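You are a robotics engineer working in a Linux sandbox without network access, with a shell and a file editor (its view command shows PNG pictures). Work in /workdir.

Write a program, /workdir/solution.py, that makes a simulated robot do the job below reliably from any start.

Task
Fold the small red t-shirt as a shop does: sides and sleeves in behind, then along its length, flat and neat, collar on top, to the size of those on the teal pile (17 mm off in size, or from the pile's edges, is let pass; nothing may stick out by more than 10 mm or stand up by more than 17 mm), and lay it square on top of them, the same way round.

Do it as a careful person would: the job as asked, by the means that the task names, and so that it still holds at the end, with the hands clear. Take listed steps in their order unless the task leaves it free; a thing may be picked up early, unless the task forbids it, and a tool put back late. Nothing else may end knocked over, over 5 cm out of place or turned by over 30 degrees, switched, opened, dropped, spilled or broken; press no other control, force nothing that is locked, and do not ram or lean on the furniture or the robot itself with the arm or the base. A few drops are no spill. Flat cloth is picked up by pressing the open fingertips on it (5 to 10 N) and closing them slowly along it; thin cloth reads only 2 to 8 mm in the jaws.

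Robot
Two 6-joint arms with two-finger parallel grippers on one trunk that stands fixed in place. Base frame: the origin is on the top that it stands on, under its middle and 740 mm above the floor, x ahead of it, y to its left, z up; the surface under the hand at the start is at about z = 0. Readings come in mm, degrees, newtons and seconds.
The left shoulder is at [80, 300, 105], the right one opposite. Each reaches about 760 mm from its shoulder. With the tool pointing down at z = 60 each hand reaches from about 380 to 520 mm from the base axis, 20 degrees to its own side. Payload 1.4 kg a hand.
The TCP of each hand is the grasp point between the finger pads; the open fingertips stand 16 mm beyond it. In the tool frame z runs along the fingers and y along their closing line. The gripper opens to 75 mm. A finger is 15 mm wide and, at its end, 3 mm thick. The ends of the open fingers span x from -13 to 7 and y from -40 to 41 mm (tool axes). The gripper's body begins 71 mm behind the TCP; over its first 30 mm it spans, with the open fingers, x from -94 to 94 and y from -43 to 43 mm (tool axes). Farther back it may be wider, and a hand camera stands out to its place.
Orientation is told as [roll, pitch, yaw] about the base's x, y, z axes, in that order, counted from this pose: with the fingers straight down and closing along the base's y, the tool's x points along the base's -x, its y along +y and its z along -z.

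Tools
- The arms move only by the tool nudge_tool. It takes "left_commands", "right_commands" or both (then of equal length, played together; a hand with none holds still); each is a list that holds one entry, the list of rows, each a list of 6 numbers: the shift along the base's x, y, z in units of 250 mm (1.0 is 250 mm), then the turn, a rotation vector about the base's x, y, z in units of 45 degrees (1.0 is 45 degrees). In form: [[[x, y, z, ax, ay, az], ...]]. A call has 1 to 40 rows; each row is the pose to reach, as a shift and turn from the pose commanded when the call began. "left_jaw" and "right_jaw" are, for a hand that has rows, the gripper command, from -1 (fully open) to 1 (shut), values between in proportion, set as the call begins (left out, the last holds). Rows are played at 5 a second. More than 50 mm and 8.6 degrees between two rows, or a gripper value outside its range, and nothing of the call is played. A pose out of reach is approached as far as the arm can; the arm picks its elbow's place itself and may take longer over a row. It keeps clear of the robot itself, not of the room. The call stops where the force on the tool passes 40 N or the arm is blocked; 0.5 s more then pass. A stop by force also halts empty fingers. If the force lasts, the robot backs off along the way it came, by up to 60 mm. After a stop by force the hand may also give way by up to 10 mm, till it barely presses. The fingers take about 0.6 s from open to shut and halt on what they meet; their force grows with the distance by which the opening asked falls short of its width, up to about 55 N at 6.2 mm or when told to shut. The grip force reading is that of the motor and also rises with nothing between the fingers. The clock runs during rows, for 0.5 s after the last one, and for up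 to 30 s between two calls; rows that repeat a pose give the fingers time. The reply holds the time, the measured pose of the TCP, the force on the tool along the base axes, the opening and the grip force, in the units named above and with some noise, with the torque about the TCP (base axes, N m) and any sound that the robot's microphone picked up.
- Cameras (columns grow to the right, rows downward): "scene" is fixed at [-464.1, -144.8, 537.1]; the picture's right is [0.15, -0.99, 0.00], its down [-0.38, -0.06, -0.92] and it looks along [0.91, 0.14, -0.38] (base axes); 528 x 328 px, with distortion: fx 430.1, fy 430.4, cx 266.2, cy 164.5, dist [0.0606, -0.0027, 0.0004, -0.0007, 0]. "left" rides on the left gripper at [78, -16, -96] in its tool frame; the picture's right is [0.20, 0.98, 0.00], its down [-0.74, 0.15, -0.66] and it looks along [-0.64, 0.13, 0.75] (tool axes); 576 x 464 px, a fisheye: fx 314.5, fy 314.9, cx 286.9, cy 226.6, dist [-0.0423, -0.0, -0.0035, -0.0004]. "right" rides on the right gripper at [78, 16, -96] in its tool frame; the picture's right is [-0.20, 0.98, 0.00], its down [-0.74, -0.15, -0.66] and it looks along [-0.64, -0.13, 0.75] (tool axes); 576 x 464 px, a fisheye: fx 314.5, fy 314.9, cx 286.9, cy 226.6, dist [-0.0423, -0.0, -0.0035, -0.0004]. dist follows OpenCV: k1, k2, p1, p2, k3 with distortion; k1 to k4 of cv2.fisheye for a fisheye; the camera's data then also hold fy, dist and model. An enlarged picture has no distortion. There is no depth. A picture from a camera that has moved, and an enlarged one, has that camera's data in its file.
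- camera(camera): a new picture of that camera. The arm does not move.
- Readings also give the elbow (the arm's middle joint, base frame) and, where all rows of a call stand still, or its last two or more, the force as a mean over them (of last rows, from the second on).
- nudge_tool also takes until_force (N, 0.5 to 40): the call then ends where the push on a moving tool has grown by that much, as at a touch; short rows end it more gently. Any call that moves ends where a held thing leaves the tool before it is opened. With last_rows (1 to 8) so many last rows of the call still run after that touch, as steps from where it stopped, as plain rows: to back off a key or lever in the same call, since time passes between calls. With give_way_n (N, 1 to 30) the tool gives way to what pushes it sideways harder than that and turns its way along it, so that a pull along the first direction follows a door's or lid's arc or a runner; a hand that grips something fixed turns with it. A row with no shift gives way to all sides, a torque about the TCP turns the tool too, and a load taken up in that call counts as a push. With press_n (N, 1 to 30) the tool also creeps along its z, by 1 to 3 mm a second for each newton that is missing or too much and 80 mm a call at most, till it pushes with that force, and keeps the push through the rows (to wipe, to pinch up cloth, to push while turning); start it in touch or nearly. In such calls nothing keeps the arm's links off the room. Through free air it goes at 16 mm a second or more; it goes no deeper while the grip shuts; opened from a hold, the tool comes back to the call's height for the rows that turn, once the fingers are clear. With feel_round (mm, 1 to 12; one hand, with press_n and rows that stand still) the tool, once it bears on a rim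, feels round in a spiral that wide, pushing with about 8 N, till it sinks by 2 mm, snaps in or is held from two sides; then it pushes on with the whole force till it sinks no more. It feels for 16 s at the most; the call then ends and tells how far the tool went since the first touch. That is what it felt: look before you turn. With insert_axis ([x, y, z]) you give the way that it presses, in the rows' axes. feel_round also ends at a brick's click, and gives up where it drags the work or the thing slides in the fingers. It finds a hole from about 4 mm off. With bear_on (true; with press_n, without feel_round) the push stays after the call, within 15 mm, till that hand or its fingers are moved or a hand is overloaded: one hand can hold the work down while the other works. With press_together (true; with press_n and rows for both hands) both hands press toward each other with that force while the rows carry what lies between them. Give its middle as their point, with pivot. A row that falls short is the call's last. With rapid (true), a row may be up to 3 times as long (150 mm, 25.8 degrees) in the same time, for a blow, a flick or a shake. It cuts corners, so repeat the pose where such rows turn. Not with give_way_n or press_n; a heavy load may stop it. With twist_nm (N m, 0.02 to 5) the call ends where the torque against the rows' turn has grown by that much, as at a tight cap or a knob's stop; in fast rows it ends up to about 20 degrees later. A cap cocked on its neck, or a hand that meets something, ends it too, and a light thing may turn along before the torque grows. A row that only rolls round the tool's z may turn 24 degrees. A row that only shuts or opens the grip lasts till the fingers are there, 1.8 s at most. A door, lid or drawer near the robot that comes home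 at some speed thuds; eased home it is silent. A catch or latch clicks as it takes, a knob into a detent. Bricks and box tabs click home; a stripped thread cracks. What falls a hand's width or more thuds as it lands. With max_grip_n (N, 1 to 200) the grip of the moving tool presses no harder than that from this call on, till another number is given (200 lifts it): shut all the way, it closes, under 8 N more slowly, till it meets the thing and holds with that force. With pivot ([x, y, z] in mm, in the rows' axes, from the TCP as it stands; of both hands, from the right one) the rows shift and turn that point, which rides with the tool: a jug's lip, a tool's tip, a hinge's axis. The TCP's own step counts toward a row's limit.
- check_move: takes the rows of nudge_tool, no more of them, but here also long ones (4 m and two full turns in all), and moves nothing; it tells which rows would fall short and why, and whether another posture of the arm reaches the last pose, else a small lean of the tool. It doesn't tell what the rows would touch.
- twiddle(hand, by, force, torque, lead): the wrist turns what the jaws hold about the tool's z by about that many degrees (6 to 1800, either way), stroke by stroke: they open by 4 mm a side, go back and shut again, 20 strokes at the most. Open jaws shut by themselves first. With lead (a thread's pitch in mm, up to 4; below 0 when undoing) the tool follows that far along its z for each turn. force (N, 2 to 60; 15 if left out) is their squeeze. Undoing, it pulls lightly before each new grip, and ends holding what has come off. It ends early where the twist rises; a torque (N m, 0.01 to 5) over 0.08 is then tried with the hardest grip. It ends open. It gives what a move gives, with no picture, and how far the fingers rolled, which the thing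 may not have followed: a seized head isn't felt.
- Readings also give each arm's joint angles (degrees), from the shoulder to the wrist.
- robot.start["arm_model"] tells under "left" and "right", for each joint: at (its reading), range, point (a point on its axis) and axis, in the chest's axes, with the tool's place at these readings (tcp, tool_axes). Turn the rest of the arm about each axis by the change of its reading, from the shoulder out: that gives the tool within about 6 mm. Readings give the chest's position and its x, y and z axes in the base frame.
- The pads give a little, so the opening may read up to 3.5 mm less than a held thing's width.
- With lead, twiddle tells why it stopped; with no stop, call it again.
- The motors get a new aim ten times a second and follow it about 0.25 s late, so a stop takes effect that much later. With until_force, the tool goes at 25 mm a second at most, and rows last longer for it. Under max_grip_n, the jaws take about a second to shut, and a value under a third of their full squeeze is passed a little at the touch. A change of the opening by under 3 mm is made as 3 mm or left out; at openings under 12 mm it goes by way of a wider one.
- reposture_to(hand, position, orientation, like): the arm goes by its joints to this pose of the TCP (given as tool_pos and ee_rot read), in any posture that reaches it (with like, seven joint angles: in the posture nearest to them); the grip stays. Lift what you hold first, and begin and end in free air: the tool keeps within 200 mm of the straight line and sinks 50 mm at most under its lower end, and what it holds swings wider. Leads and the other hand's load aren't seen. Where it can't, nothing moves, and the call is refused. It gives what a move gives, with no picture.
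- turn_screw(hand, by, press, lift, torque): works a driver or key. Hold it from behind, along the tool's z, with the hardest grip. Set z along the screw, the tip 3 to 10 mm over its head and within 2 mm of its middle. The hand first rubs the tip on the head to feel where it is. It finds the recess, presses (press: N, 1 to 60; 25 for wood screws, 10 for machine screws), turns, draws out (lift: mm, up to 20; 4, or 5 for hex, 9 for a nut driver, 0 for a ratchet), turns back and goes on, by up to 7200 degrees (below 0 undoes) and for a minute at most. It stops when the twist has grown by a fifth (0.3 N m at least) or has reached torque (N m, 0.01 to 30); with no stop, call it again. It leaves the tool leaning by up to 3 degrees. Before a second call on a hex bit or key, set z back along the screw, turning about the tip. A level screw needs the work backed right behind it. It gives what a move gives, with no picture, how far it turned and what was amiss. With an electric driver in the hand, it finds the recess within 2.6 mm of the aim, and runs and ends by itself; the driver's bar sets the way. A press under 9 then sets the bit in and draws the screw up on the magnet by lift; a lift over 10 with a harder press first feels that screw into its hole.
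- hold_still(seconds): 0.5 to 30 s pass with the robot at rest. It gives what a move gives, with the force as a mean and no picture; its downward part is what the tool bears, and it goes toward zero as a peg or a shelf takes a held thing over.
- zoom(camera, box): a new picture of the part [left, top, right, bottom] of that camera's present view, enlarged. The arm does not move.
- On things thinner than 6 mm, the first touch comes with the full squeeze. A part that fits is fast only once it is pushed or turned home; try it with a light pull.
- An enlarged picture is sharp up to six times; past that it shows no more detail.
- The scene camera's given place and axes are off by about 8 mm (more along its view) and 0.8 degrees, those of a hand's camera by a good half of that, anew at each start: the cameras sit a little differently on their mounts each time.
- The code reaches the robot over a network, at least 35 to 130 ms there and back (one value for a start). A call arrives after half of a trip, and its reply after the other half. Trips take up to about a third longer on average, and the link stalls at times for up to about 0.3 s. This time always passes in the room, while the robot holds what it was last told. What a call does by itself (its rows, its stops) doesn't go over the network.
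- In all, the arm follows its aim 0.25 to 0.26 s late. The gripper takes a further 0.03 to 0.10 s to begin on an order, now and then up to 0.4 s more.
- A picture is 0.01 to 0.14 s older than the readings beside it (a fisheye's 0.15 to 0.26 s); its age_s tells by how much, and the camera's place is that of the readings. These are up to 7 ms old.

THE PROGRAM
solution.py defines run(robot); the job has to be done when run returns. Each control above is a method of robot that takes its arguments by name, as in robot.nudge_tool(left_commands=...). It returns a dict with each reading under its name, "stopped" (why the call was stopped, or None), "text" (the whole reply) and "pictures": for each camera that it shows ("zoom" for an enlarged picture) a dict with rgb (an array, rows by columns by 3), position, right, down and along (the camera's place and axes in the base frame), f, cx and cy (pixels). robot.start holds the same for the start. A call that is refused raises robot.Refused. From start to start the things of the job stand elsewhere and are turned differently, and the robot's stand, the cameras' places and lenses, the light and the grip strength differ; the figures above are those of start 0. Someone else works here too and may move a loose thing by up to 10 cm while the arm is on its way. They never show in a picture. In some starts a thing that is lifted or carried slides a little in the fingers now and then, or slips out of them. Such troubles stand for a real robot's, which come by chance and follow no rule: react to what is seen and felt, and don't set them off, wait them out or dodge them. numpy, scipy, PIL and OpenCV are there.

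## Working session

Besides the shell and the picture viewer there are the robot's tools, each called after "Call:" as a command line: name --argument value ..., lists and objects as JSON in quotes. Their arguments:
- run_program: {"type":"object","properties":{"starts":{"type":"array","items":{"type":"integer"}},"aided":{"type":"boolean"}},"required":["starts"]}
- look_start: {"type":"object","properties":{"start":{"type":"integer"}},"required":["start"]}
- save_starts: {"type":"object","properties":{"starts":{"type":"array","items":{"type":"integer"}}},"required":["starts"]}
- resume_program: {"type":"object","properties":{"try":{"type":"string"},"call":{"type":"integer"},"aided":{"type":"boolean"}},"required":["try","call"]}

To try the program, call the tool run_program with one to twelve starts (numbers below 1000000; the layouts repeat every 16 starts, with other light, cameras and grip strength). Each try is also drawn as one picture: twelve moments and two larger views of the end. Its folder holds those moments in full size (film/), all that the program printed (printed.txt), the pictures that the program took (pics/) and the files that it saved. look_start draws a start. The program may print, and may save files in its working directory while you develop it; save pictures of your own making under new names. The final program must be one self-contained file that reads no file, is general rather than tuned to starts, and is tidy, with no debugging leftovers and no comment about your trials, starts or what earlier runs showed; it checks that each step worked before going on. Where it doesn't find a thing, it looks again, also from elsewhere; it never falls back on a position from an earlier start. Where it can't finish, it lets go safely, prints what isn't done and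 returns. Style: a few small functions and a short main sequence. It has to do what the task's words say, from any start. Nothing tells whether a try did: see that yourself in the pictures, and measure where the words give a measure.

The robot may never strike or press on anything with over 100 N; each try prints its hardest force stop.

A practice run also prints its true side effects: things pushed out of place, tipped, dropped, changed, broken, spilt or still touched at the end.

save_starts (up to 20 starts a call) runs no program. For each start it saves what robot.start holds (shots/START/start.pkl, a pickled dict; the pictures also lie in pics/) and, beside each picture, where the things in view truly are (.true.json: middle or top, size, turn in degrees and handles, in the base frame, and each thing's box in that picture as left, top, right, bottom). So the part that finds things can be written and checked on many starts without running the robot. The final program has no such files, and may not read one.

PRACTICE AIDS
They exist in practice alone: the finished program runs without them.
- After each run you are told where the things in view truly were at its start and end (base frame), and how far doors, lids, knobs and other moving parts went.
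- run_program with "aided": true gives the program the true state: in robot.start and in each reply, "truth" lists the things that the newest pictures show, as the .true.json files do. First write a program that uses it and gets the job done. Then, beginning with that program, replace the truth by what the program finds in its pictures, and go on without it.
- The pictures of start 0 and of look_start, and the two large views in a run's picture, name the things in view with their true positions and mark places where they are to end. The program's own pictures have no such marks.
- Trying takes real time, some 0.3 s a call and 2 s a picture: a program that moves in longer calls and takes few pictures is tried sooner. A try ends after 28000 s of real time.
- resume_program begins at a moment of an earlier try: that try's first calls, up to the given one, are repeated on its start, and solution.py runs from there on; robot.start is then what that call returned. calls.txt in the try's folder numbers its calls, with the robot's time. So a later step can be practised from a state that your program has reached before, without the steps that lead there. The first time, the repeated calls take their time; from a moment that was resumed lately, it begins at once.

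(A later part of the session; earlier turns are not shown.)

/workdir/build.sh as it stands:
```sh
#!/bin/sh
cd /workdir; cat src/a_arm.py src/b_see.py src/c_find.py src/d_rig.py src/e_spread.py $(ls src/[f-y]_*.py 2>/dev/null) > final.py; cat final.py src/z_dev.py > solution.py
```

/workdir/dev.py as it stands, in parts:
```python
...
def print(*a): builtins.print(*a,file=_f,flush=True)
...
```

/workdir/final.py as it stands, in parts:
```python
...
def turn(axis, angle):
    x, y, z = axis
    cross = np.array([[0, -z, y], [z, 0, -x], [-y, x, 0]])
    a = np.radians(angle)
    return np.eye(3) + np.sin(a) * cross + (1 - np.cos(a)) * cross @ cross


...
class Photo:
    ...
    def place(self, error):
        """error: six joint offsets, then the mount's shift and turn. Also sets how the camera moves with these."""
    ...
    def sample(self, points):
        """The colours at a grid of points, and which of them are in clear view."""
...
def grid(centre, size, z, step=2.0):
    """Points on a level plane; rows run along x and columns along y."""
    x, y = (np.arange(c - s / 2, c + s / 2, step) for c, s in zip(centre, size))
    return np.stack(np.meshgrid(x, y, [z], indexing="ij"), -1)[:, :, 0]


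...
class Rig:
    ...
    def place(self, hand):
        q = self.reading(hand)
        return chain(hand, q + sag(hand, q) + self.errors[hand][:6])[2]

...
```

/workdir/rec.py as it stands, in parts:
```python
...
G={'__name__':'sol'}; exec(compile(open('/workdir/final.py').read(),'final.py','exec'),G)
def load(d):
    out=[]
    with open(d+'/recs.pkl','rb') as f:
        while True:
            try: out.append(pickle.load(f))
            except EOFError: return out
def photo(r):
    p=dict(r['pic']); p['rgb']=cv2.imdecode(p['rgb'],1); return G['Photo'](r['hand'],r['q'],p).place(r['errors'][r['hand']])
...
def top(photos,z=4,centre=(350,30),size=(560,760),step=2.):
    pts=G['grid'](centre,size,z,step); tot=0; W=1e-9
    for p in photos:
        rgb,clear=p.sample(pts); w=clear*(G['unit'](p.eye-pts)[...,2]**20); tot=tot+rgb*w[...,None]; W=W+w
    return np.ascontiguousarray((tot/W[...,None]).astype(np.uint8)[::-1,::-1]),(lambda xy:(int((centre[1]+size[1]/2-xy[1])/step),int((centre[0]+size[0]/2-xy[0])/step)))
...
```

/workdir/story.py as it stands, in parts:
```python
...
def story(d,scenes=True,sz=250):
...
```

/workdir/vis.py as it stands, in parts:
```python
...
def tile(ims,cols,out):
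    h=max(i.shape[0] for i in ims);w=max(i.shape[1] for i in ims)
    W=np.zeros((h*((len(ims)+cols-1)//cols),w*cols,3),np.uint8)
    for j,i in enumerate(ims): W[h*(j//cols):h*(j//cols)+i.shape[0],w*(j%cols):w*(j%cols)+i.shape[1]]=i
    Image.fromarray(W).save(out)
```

View /workdir/v/b.png

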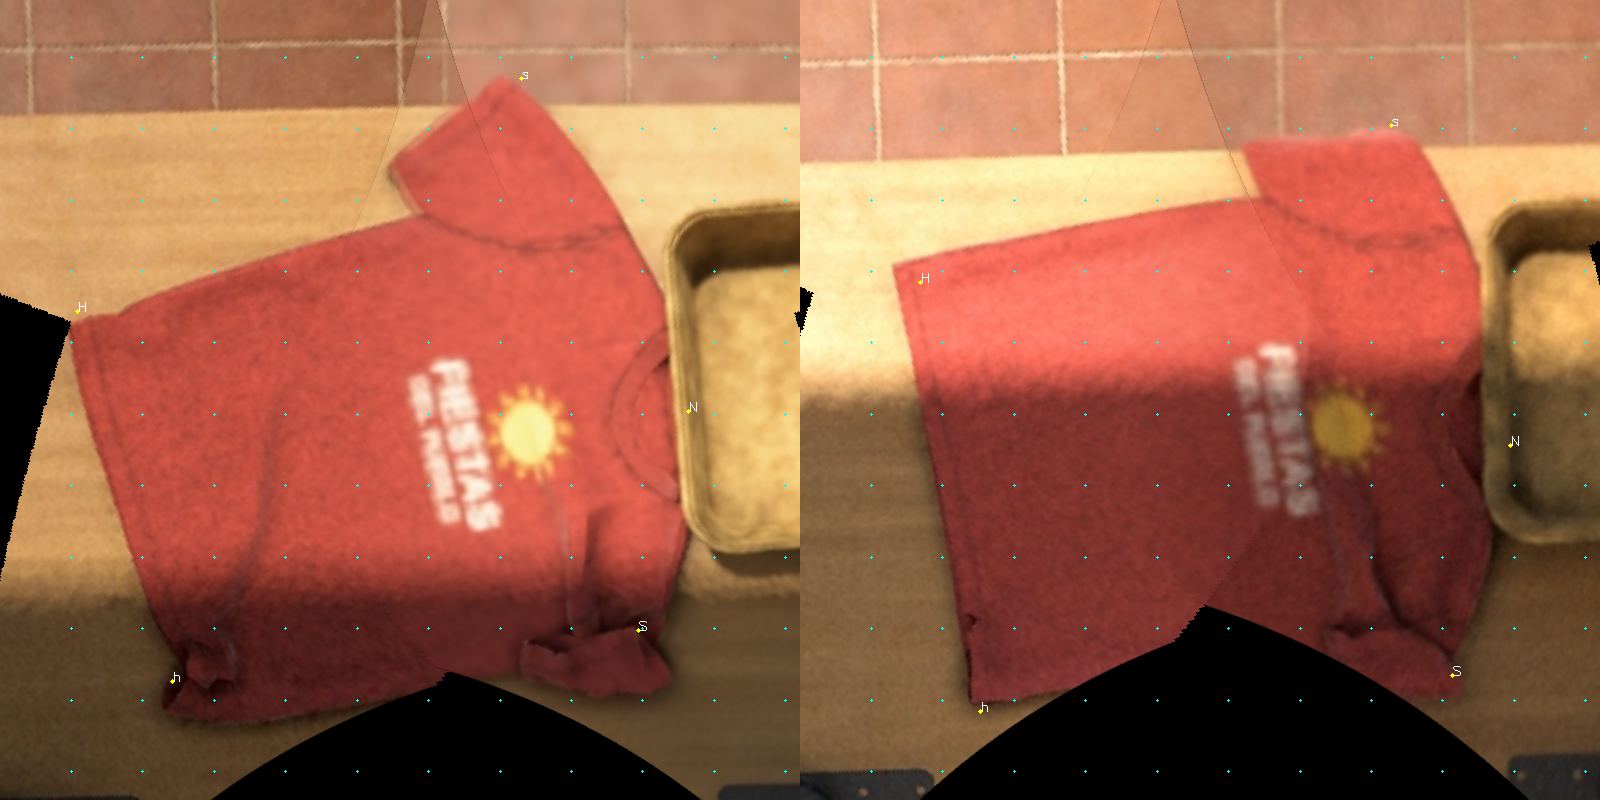

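View /workdir/v/a.png

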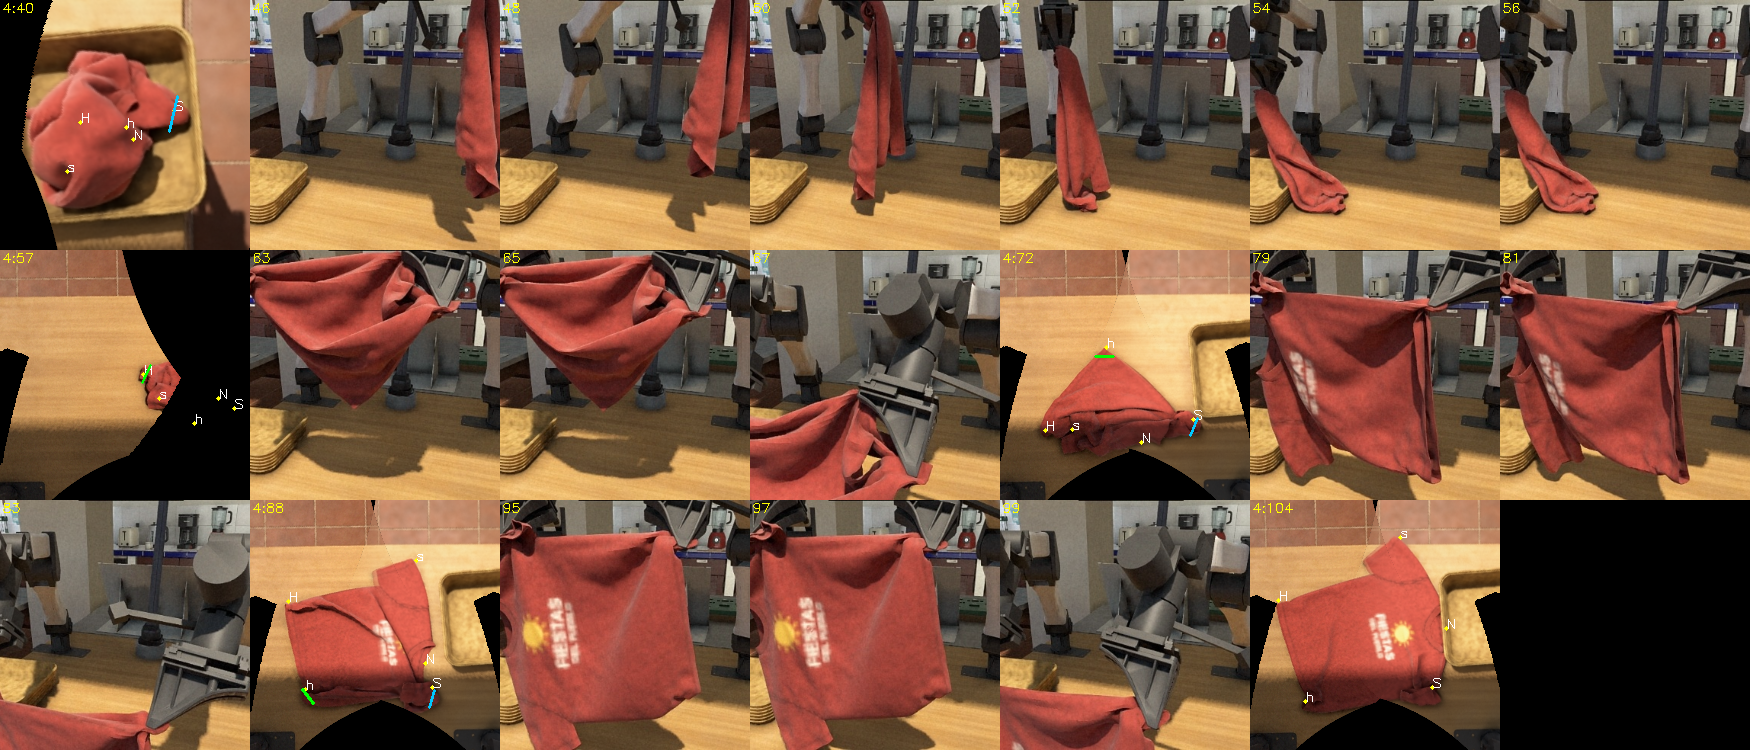

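```bash
cd /workdir
cat > ovs.py <<'E'
from rec import *
from scipy.optimize import differential_evolution
R=load('runs/014_start3'); r=[r for r in R if r.get('hand')=='left'][0]; P=photo(r); pts=G['grid']((330,135),(530,360),0,10.); L=G['LIMITS']
def ev(q):
    P.q=np.array(q); P.sag=0*P.q; P.place(np.zeros(12)); m=cv2.erode(P.clear,np.ones((21,21)),borderValue=0); keep=P.clear; P.clear=m; c=P.sample(pts)[1]; P.clear=keep
    return c.mean(),np.degrees(np.arccos(G['unit'](P.eye-pts)[...,2])),P.eye,G['chain']('left',q)[2]
def cost(q):
    c,sl,eye,p=ev(q); return -100*c+.25*sl.mean()+.15*sl.max()+max(0,150-p[1])*.1+max(0,eye[2]-520)*.05+max(0,abs(q[5])-100)
res=differential_evolution(cost,[(-60,30),(-40,40),(30,130),(0,80),(20,140),(-105,105)],seed=1,maxiter=60,popsize=15,tol=1e-3)
c,sl,eye,p=ev(res.x); print(res.x.round(),c,sl.mean(),sl.max(),eye.round(),p.round())
E
python3 ovs.py
```

```text
[-59.  39.  92.  80.  32.  62.] 0.9926624737945493 64.56343146652198 72.78304580699746 [350. 552. 205.] [365. 495.  94.]
```

```bash
cd /workdir; sed -i 's/return -100\*c+.25\*sl.mean()+.15\*sl.max()/return -100*c+1.0*sl.mean()+.3*sl.max()/; s/max(0,eye\[2\]-520)\*.05/max(0,eye[2]-540)*.05/' ovs.py; python3 ovs.py; sed -i 's/seed=1/seed=2/' ovs.py; python3 ovs.py
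```

```text
[  3. -15.  84.  80.  68.  88.] 0.850104821802935 22.031720907273446 40.80136906225933 [270. 150. 429.] [321. 183. 320.]
[  5. -16.  84.  80.  71.  90.] 0.8532494758909853 22.0761302206156 40.895438846984085 [264. 143. 430.] [316. 180. 322.]
```

```bash
cd /workdir; cat > ovs.py <<'E'
from rec import *
from scipy.optimize import differential_evolution
R=load('runs/014_start3'); r=[r for r in R if r.get('hand')=='left'][0]; P=photo(r); pts=G['grid']((330,5),(530,630),0,10.); L=G['LIMITS']
P.clear=cv2.erode(P.clear,np.ones((15,15)),borderValue=0)
def ev(q):
    P.q=np.array(q); P.sag=0*P.q; P.place(np.zeros(12)); c=P.sample(pts)[1]
    sl=np.where(c,np.degrees(np.arccos(G['unit'](P.eye-pts)[...,2])),150); sl=np.minimum(sl,sl[:,::-1])
    return sl,P.eye,G['chain']('left',q)[2],c
def cost(q):
    sl,eye,p,c=ev(q); return sl.mean()+max(0,150-p[1])*.1+max(0,eye[2]-560)*.05+max(0,abs(q[5])-100)
for seed in (1,2):
    res=differential_evolution(cost,[(-60,30),(-50,40),(10,130),(0,82),(10,140),(-105,105)],seed=seed,maxiter=60,popsize=15,tol=1e-3)
    sl,eye,p,c=ev(res.x); print(res.x.round(),res.fun,(sl<100).mean(),sl[sl<100].mean(),sl[sl<100].max(),eye.round(),p.round())
    for row in range(len(sl)-1,-1,-3): print(''.join('.' if v>100 else str(int(v//10)) if k else ' abcdefg'[1+int(v//10)] for v,k in zip(sl[row,::-1],c[row,::-1])))
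E
python3 ovs.py
```

```text
[  3. -14.  69.  82.  52.  89.] 26.522986613165404 0.9970050913447139 26.152073385809338 45.574230691965745 [219. 152. 523.] [294. 151. 422.]
333333333333333333333333333333333333333333333333333333333333333
333333333333333333333333333333333333333333333333333333333333333
333333333333333333333333333333333333333333333333333333333333333
333322222222222222222222222223333322222222222222222222222223333
eeeeeeeeeedddddddddddddddd2222222222233333333333333334444444444
eeeeeeeeedddddddddddddddddcc22222222233333333333333333444444444
eeeeeeeddddddddddddddddccccc22222222222233333333333333334444444
eeeeeedddddddddddddddcccc11222222222112222333333333333333444444
eeeeeddddddddddddddccc11111111121111111112223333333333333344444
eeeeddddddddddddddcc1111111111111111111111122333333333333334444
eeedddddddddddddd0000001111111111111111100000033333333333333444
eeeddddddddddd0000000000011111111111110000000000033333333333444
eeeddddddddd000000000000011111111111110000000000000333333333444
eeeddddddd00000000000000011111111111110000000000000003333333444
.eeddd11100000000000000011111111111111100000000000000011133344.
11111111111110000000111111111111111111111110000000111111bbbbbbb
21111111111111111111111111111111111111111111111111bbbbbbbbbbbbc
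2222111111111111111111111111122222111111111bbbbbbbbbbbbbbbbcccc
[  3. -10.  68.  82.  51.  89.] 26.340948465444754 0.9982030548068284 26.118339911827196 45.04346992456421 [248. 153. 515.] [317. 150. 411.]
333333333333333333333333333333333333333333333333333333333333333
333333333333333333333333333333333333333333333333333333333333333
333333222222222222222222222333333333222222222222222222222333333
222222222222222222222222222222222222222222222222222222222222222
eeeeeeeeedddddddddddddddd22222222222223333333333333333444444444
eeeeeeeeddddddddddddddddcccc22222222222333333333333333344444444
eeeeeeedddddddddddddddcccccc22222222222223333333333333334444444
eeeeeeddddddddddddddcccccc1111222111122222233333333333333444444
eeeeeddddddddddddddcccc1111111111111111122223333333333333344444
eeeeddddddddddddddcc0011111111111111111110022333333333333334444
eeeeddddddddddddd0000000111111111111111000000033333333333334444
eeeeddddddddddd000000000011111111111110000000000333333333334444
eeeedddddddd000000000000011111111111110000000000000333333334444
eeeedddddd00000000000000111111111111111000000000000003333334444
eeeedd111111000000001111111111111111111111100000000111111334444
211111111111111111111111111111121111111111111111111111111bbbbbc
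222211111111111111111111111122222221111111111111111bbbbbbbbcccc
22222222211111111111111122222222222222211111bbbbbbbbbbccccccccc
```

```bash
cd /workdir; for s in 0 1 2 3 4 5 6 7 8 12 13 14; do grep -A1 "^#45 " runs/014_start$s/log.txt | tr '\n' ' ' | sed 's/.*| //' ; echo; done; python3 - <<'E'
from rec import *
ims=[]
for s in (0,3,5,6,13,14):
    fs=sorted(glob.glob(f'runs/014_start{s}/film/*')); 
    fs=[f for f in fs if 62<int(f.split('_')[-1][:-5])<90][:3]; print(fs)
    for f in fs: ims.append(cv2.imread(f)[:,:,::-1])
vis.tile([cv2.resize(i,(420,262)) for i in ims],4,'v/a.png')
E
```

```text
r 365,186,486 145,-78,-92 F-3,-5,-7 w3.7 g15     truth 341,269,25 360,286,185 376,221,507 344,217,69 neck 296,196,316 open 0.11 top 517.0 
r 366,187,487 162,-73,-106 F-3,-5,-7 w1.7 g53     truth 408,188,2 356,151,133 423,203,473 310,250,70 neck 358,175,303 open 0.1 top 501.0 
r 369,193,488 155,-80,-95 F-4,-7,-8 w5.6 g41     truth 392,254,113 394,183,254 363,199,498 319,236,222 neck 330,200,475 open 0.09 top 543.0 
r 363,190,484 151,-77,-92 F-3,-6,-8 w5.9 g24     truth 391,254,110 316,201,249 363,196,490 320,223,252 neck 347,197,500 open 0.1 top 539.0 
r 368,193,486 147,-76,-86 F-3,-5,-7 w5.2 g47     truth 428,246,124 319,231,262 375,202,491 349,257,220 neck 353,207,471 open 0.1 top 547.0 
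r 365,193,484 164,-78,-104 F-1,-3,-3 w4.9 g50     truth 413,175,105 302,203,253 366,199,490 344,204,222 neck 351,208,476 open 0.09 top 541.0 
r 367,189,489 134,-77,-77 F3,4,4 w5.9 g39     truth 329,251,143 401,215,258 368,189,497 385,188,281 neck 357,212,524 open 0.08 top 562.0 
r 368,185,485 157,-76,-101 F-3,-6,-7 w3.0 g60     truth 346,283,22 390,287,177 390,225,506 336,223,67 neck 294,211,314 open 0.1 top 517.0 
r 366,186,489 143,-83,-92 F3,4,4 w3.5 g52     truth 340,285,33 359,287,194 373,211,510 329,215,77 neck 309,144,318 open 0.1 top 522.0 
r 367,192,485 151,-79,-91 F-1,-2,-1 w4.9 g59     truth 445,221,107 338,203,254 378,189,499 356,269,206 neck 344,211,455 open 0.1 top 542.0 
r 366,190,487 149,-83,-90 F-5,-6,-6 w4.8 g52     truth 372,223,116 294,202,259 354,189,494 335,280,219 neck 324,205,461 open 0.09 top 545.0 
r 367,187,485 153,-70,-98 F1,-1,2 w1.7 g54     truth 425,205,2 393,161,133 391,158,472 349,246,66 neck 369,162,303 open 0.09 top 503.0 
['runs/014_start0/film/03_66s.png', 'runs/014_start0/film/04_78s.png', 'runs/014_start0/film/05_84s.png']
['runs/014_start3/film/03_64s.png', 'runs/014_start3/film/04_79s.png', 'runs/014_start3/film/05_86s.png']
['runs/014_start5/film/03_66s.png', 'runs/014_start5/film/04_81s.png']
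['runs/014_start6/film/04_76s.png', 'runs/014_start6/film/05_81s.png']
['runs/014_start13/film/03_65s.png', 'runs/014_start13/film/04_85s.png']
['runs/014_start14/film/07_74s.png', 'runs/014_start14/film/08_79s.png', 'runs/014_start14/film/09_82s.png']
```

View /workdir/v/a.png

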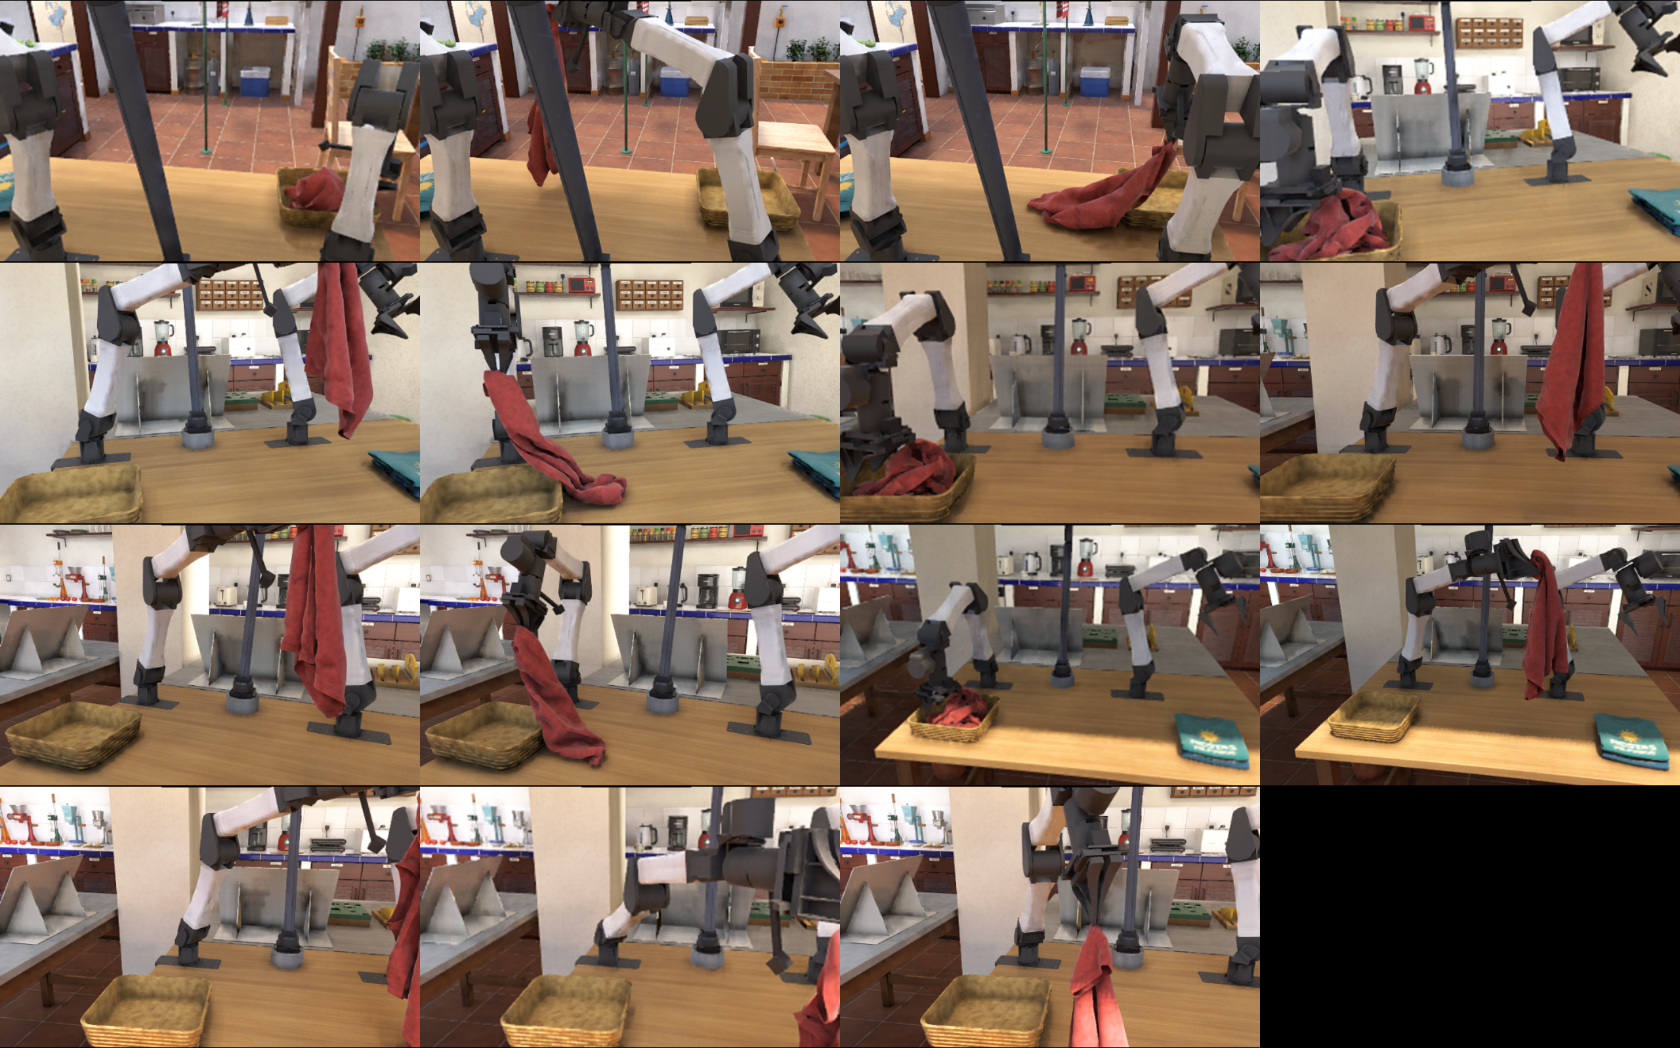

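```bash
cd /workdir; cat >> src/c_find.py <<'E'


# ---------------------------------------------------------------- the shirt's outline

TABLE = grid((350, 0), (640, 840), 4)
HALF = np.array([(0, 156), (255, 158), (236, 199), (327, 245), (384, 122), (402, 55), (392, 0)], float)
OUTLINE = np.vstack([HALF, HALF[-2::-1] * [1, -1]])    # u from the hem to the collar, v to the left of that


class Frame:
    """Level axes: u along a heading from an origin, v to its left."""

    def __init__(self, origin, angle):
        self.origin, self.angle, self.axes = np.array(origin), (angle + 180) % 360 - 180, turn(Z, angle)[:2, :2]

    def __call__(self, u, v):
        return self.origin + self.axes @ [u, v]

    def local(self, points):
        return (points[..., :2] - self.origin) @ self.axes


def depth_in(mask, step=2.0):
    """How far each cell lies inside the mask; below zero outside it."""
    inside, outside = (cv2.distanceTransform(m.astype(np.uint8), cv2.DIST_L2, 5) for m in (mask, ~mask))
    return step * np.where(mask, inside - 0.5, 0.5 - outside)


def shape_depth(points, frame):
    """How far each of a grid's points lies inside the flat shirt in this frame."""
    corners = (OUTLINE @ frame.axes.T + frame.origin - points[0, 0, :2]) / (points[1, 0, 0] - points[0, 0, 0])
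    mask = cv2.fillPoly(np.zeros(points.shape[:2], np.uint8), [np.round(16 * corners[:, ::-1]).astype(np.int32)], 1, shift=4)
    return depth_in(mask > 0, points[1, 0, 0] - points[0, 0, 0])


def fit_outline(mask, part=lambda u, v: True, blur=12):
    """The frame in which this part of the flat shirt's outline best follows the mask's edge, and how well (up to 1)."""
    points, best = grid((2, 2), (964, 964), 0, 4.0), (-1, None)
    image = np.pad(cv2.resize(mask.astype(np.float32), None, fx=0.5, fy=0.5, interpolation=cv2.INTER_AREA), 120)

    def trial(angle):
        frame = Frame((0, 0), angle)
        depth = shape_depth(points, frame)
        edge = depth * np.exp(-(depth / blur) ** 2) * part(*np.moveaxis(frame.local(points), -1, 0))
        fit = cv2.matchTemplate(image, edge.astype(np.float32), cv2.TM_CCORR) / edge[edge > 0].sum()
        r, c = np.unravel_index(fit.argmax(), fit.shape)
        return fit[r, c], Frame(TABLE[0, 0, :2] + [4 * r + 1, 4 * c + 1], angle)

    best = max(map(trial, range(0, 360, 6)), key=lambda t: t[0])
    return max(map(trial, best[1].angle + np.arange(-4, 4.1, 0.5)), key=lambda t: t[0])
E
./build.sh; cat > t6.py <<'E'
from rec import *
import time
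ims=[]; T=G['TABLE']
for s in (0,3,4,5,6,13):
    R=[r for r in load(f'runs/014_start{s}') if 'pic' in r and 'overview' in r['where']]
    for a,b in zip(R[::2],R[1::2]):
        ph=[photo(a),photo(b)]; red,seen=G['vote'](ph,T,G['is_red']); m=G['patch'](red); t=time.time()
        sc,f=G['fit_outline'](m,lambda u,v:u<130,18); sc2,f2=G['fit_outline'](m)
        im,px=top(ph,z=4,centre=(350,0),size=(640,840),step=2.4)
        im[cv2.resize(cv2.Canny(m.astype(np.uint8)*255,1,2)[::-1,::-1],im.shape[1::-1],interpolation=cv2.INTER_AREA)>60]=(0,0,255)
        for ff,c in ((f,(0,255,0)),(f2,(255,255,0))): cv2.polylines(im,[np.array([px(ff(*p)) for p in G['OUTLINE']])],True,c)
        cv2.putText(im,f"{s} hem {sc:.2f} all {sc2:.2f} pr {(m&~red).sum()*4} {time.time()-t:.1f}s",(2,12),0,.45,(255,255,255)); ims.append(im)
vis.tile(ims,5,'v/a.png')
E
python3 t6.py
```

```text
(no output)
```

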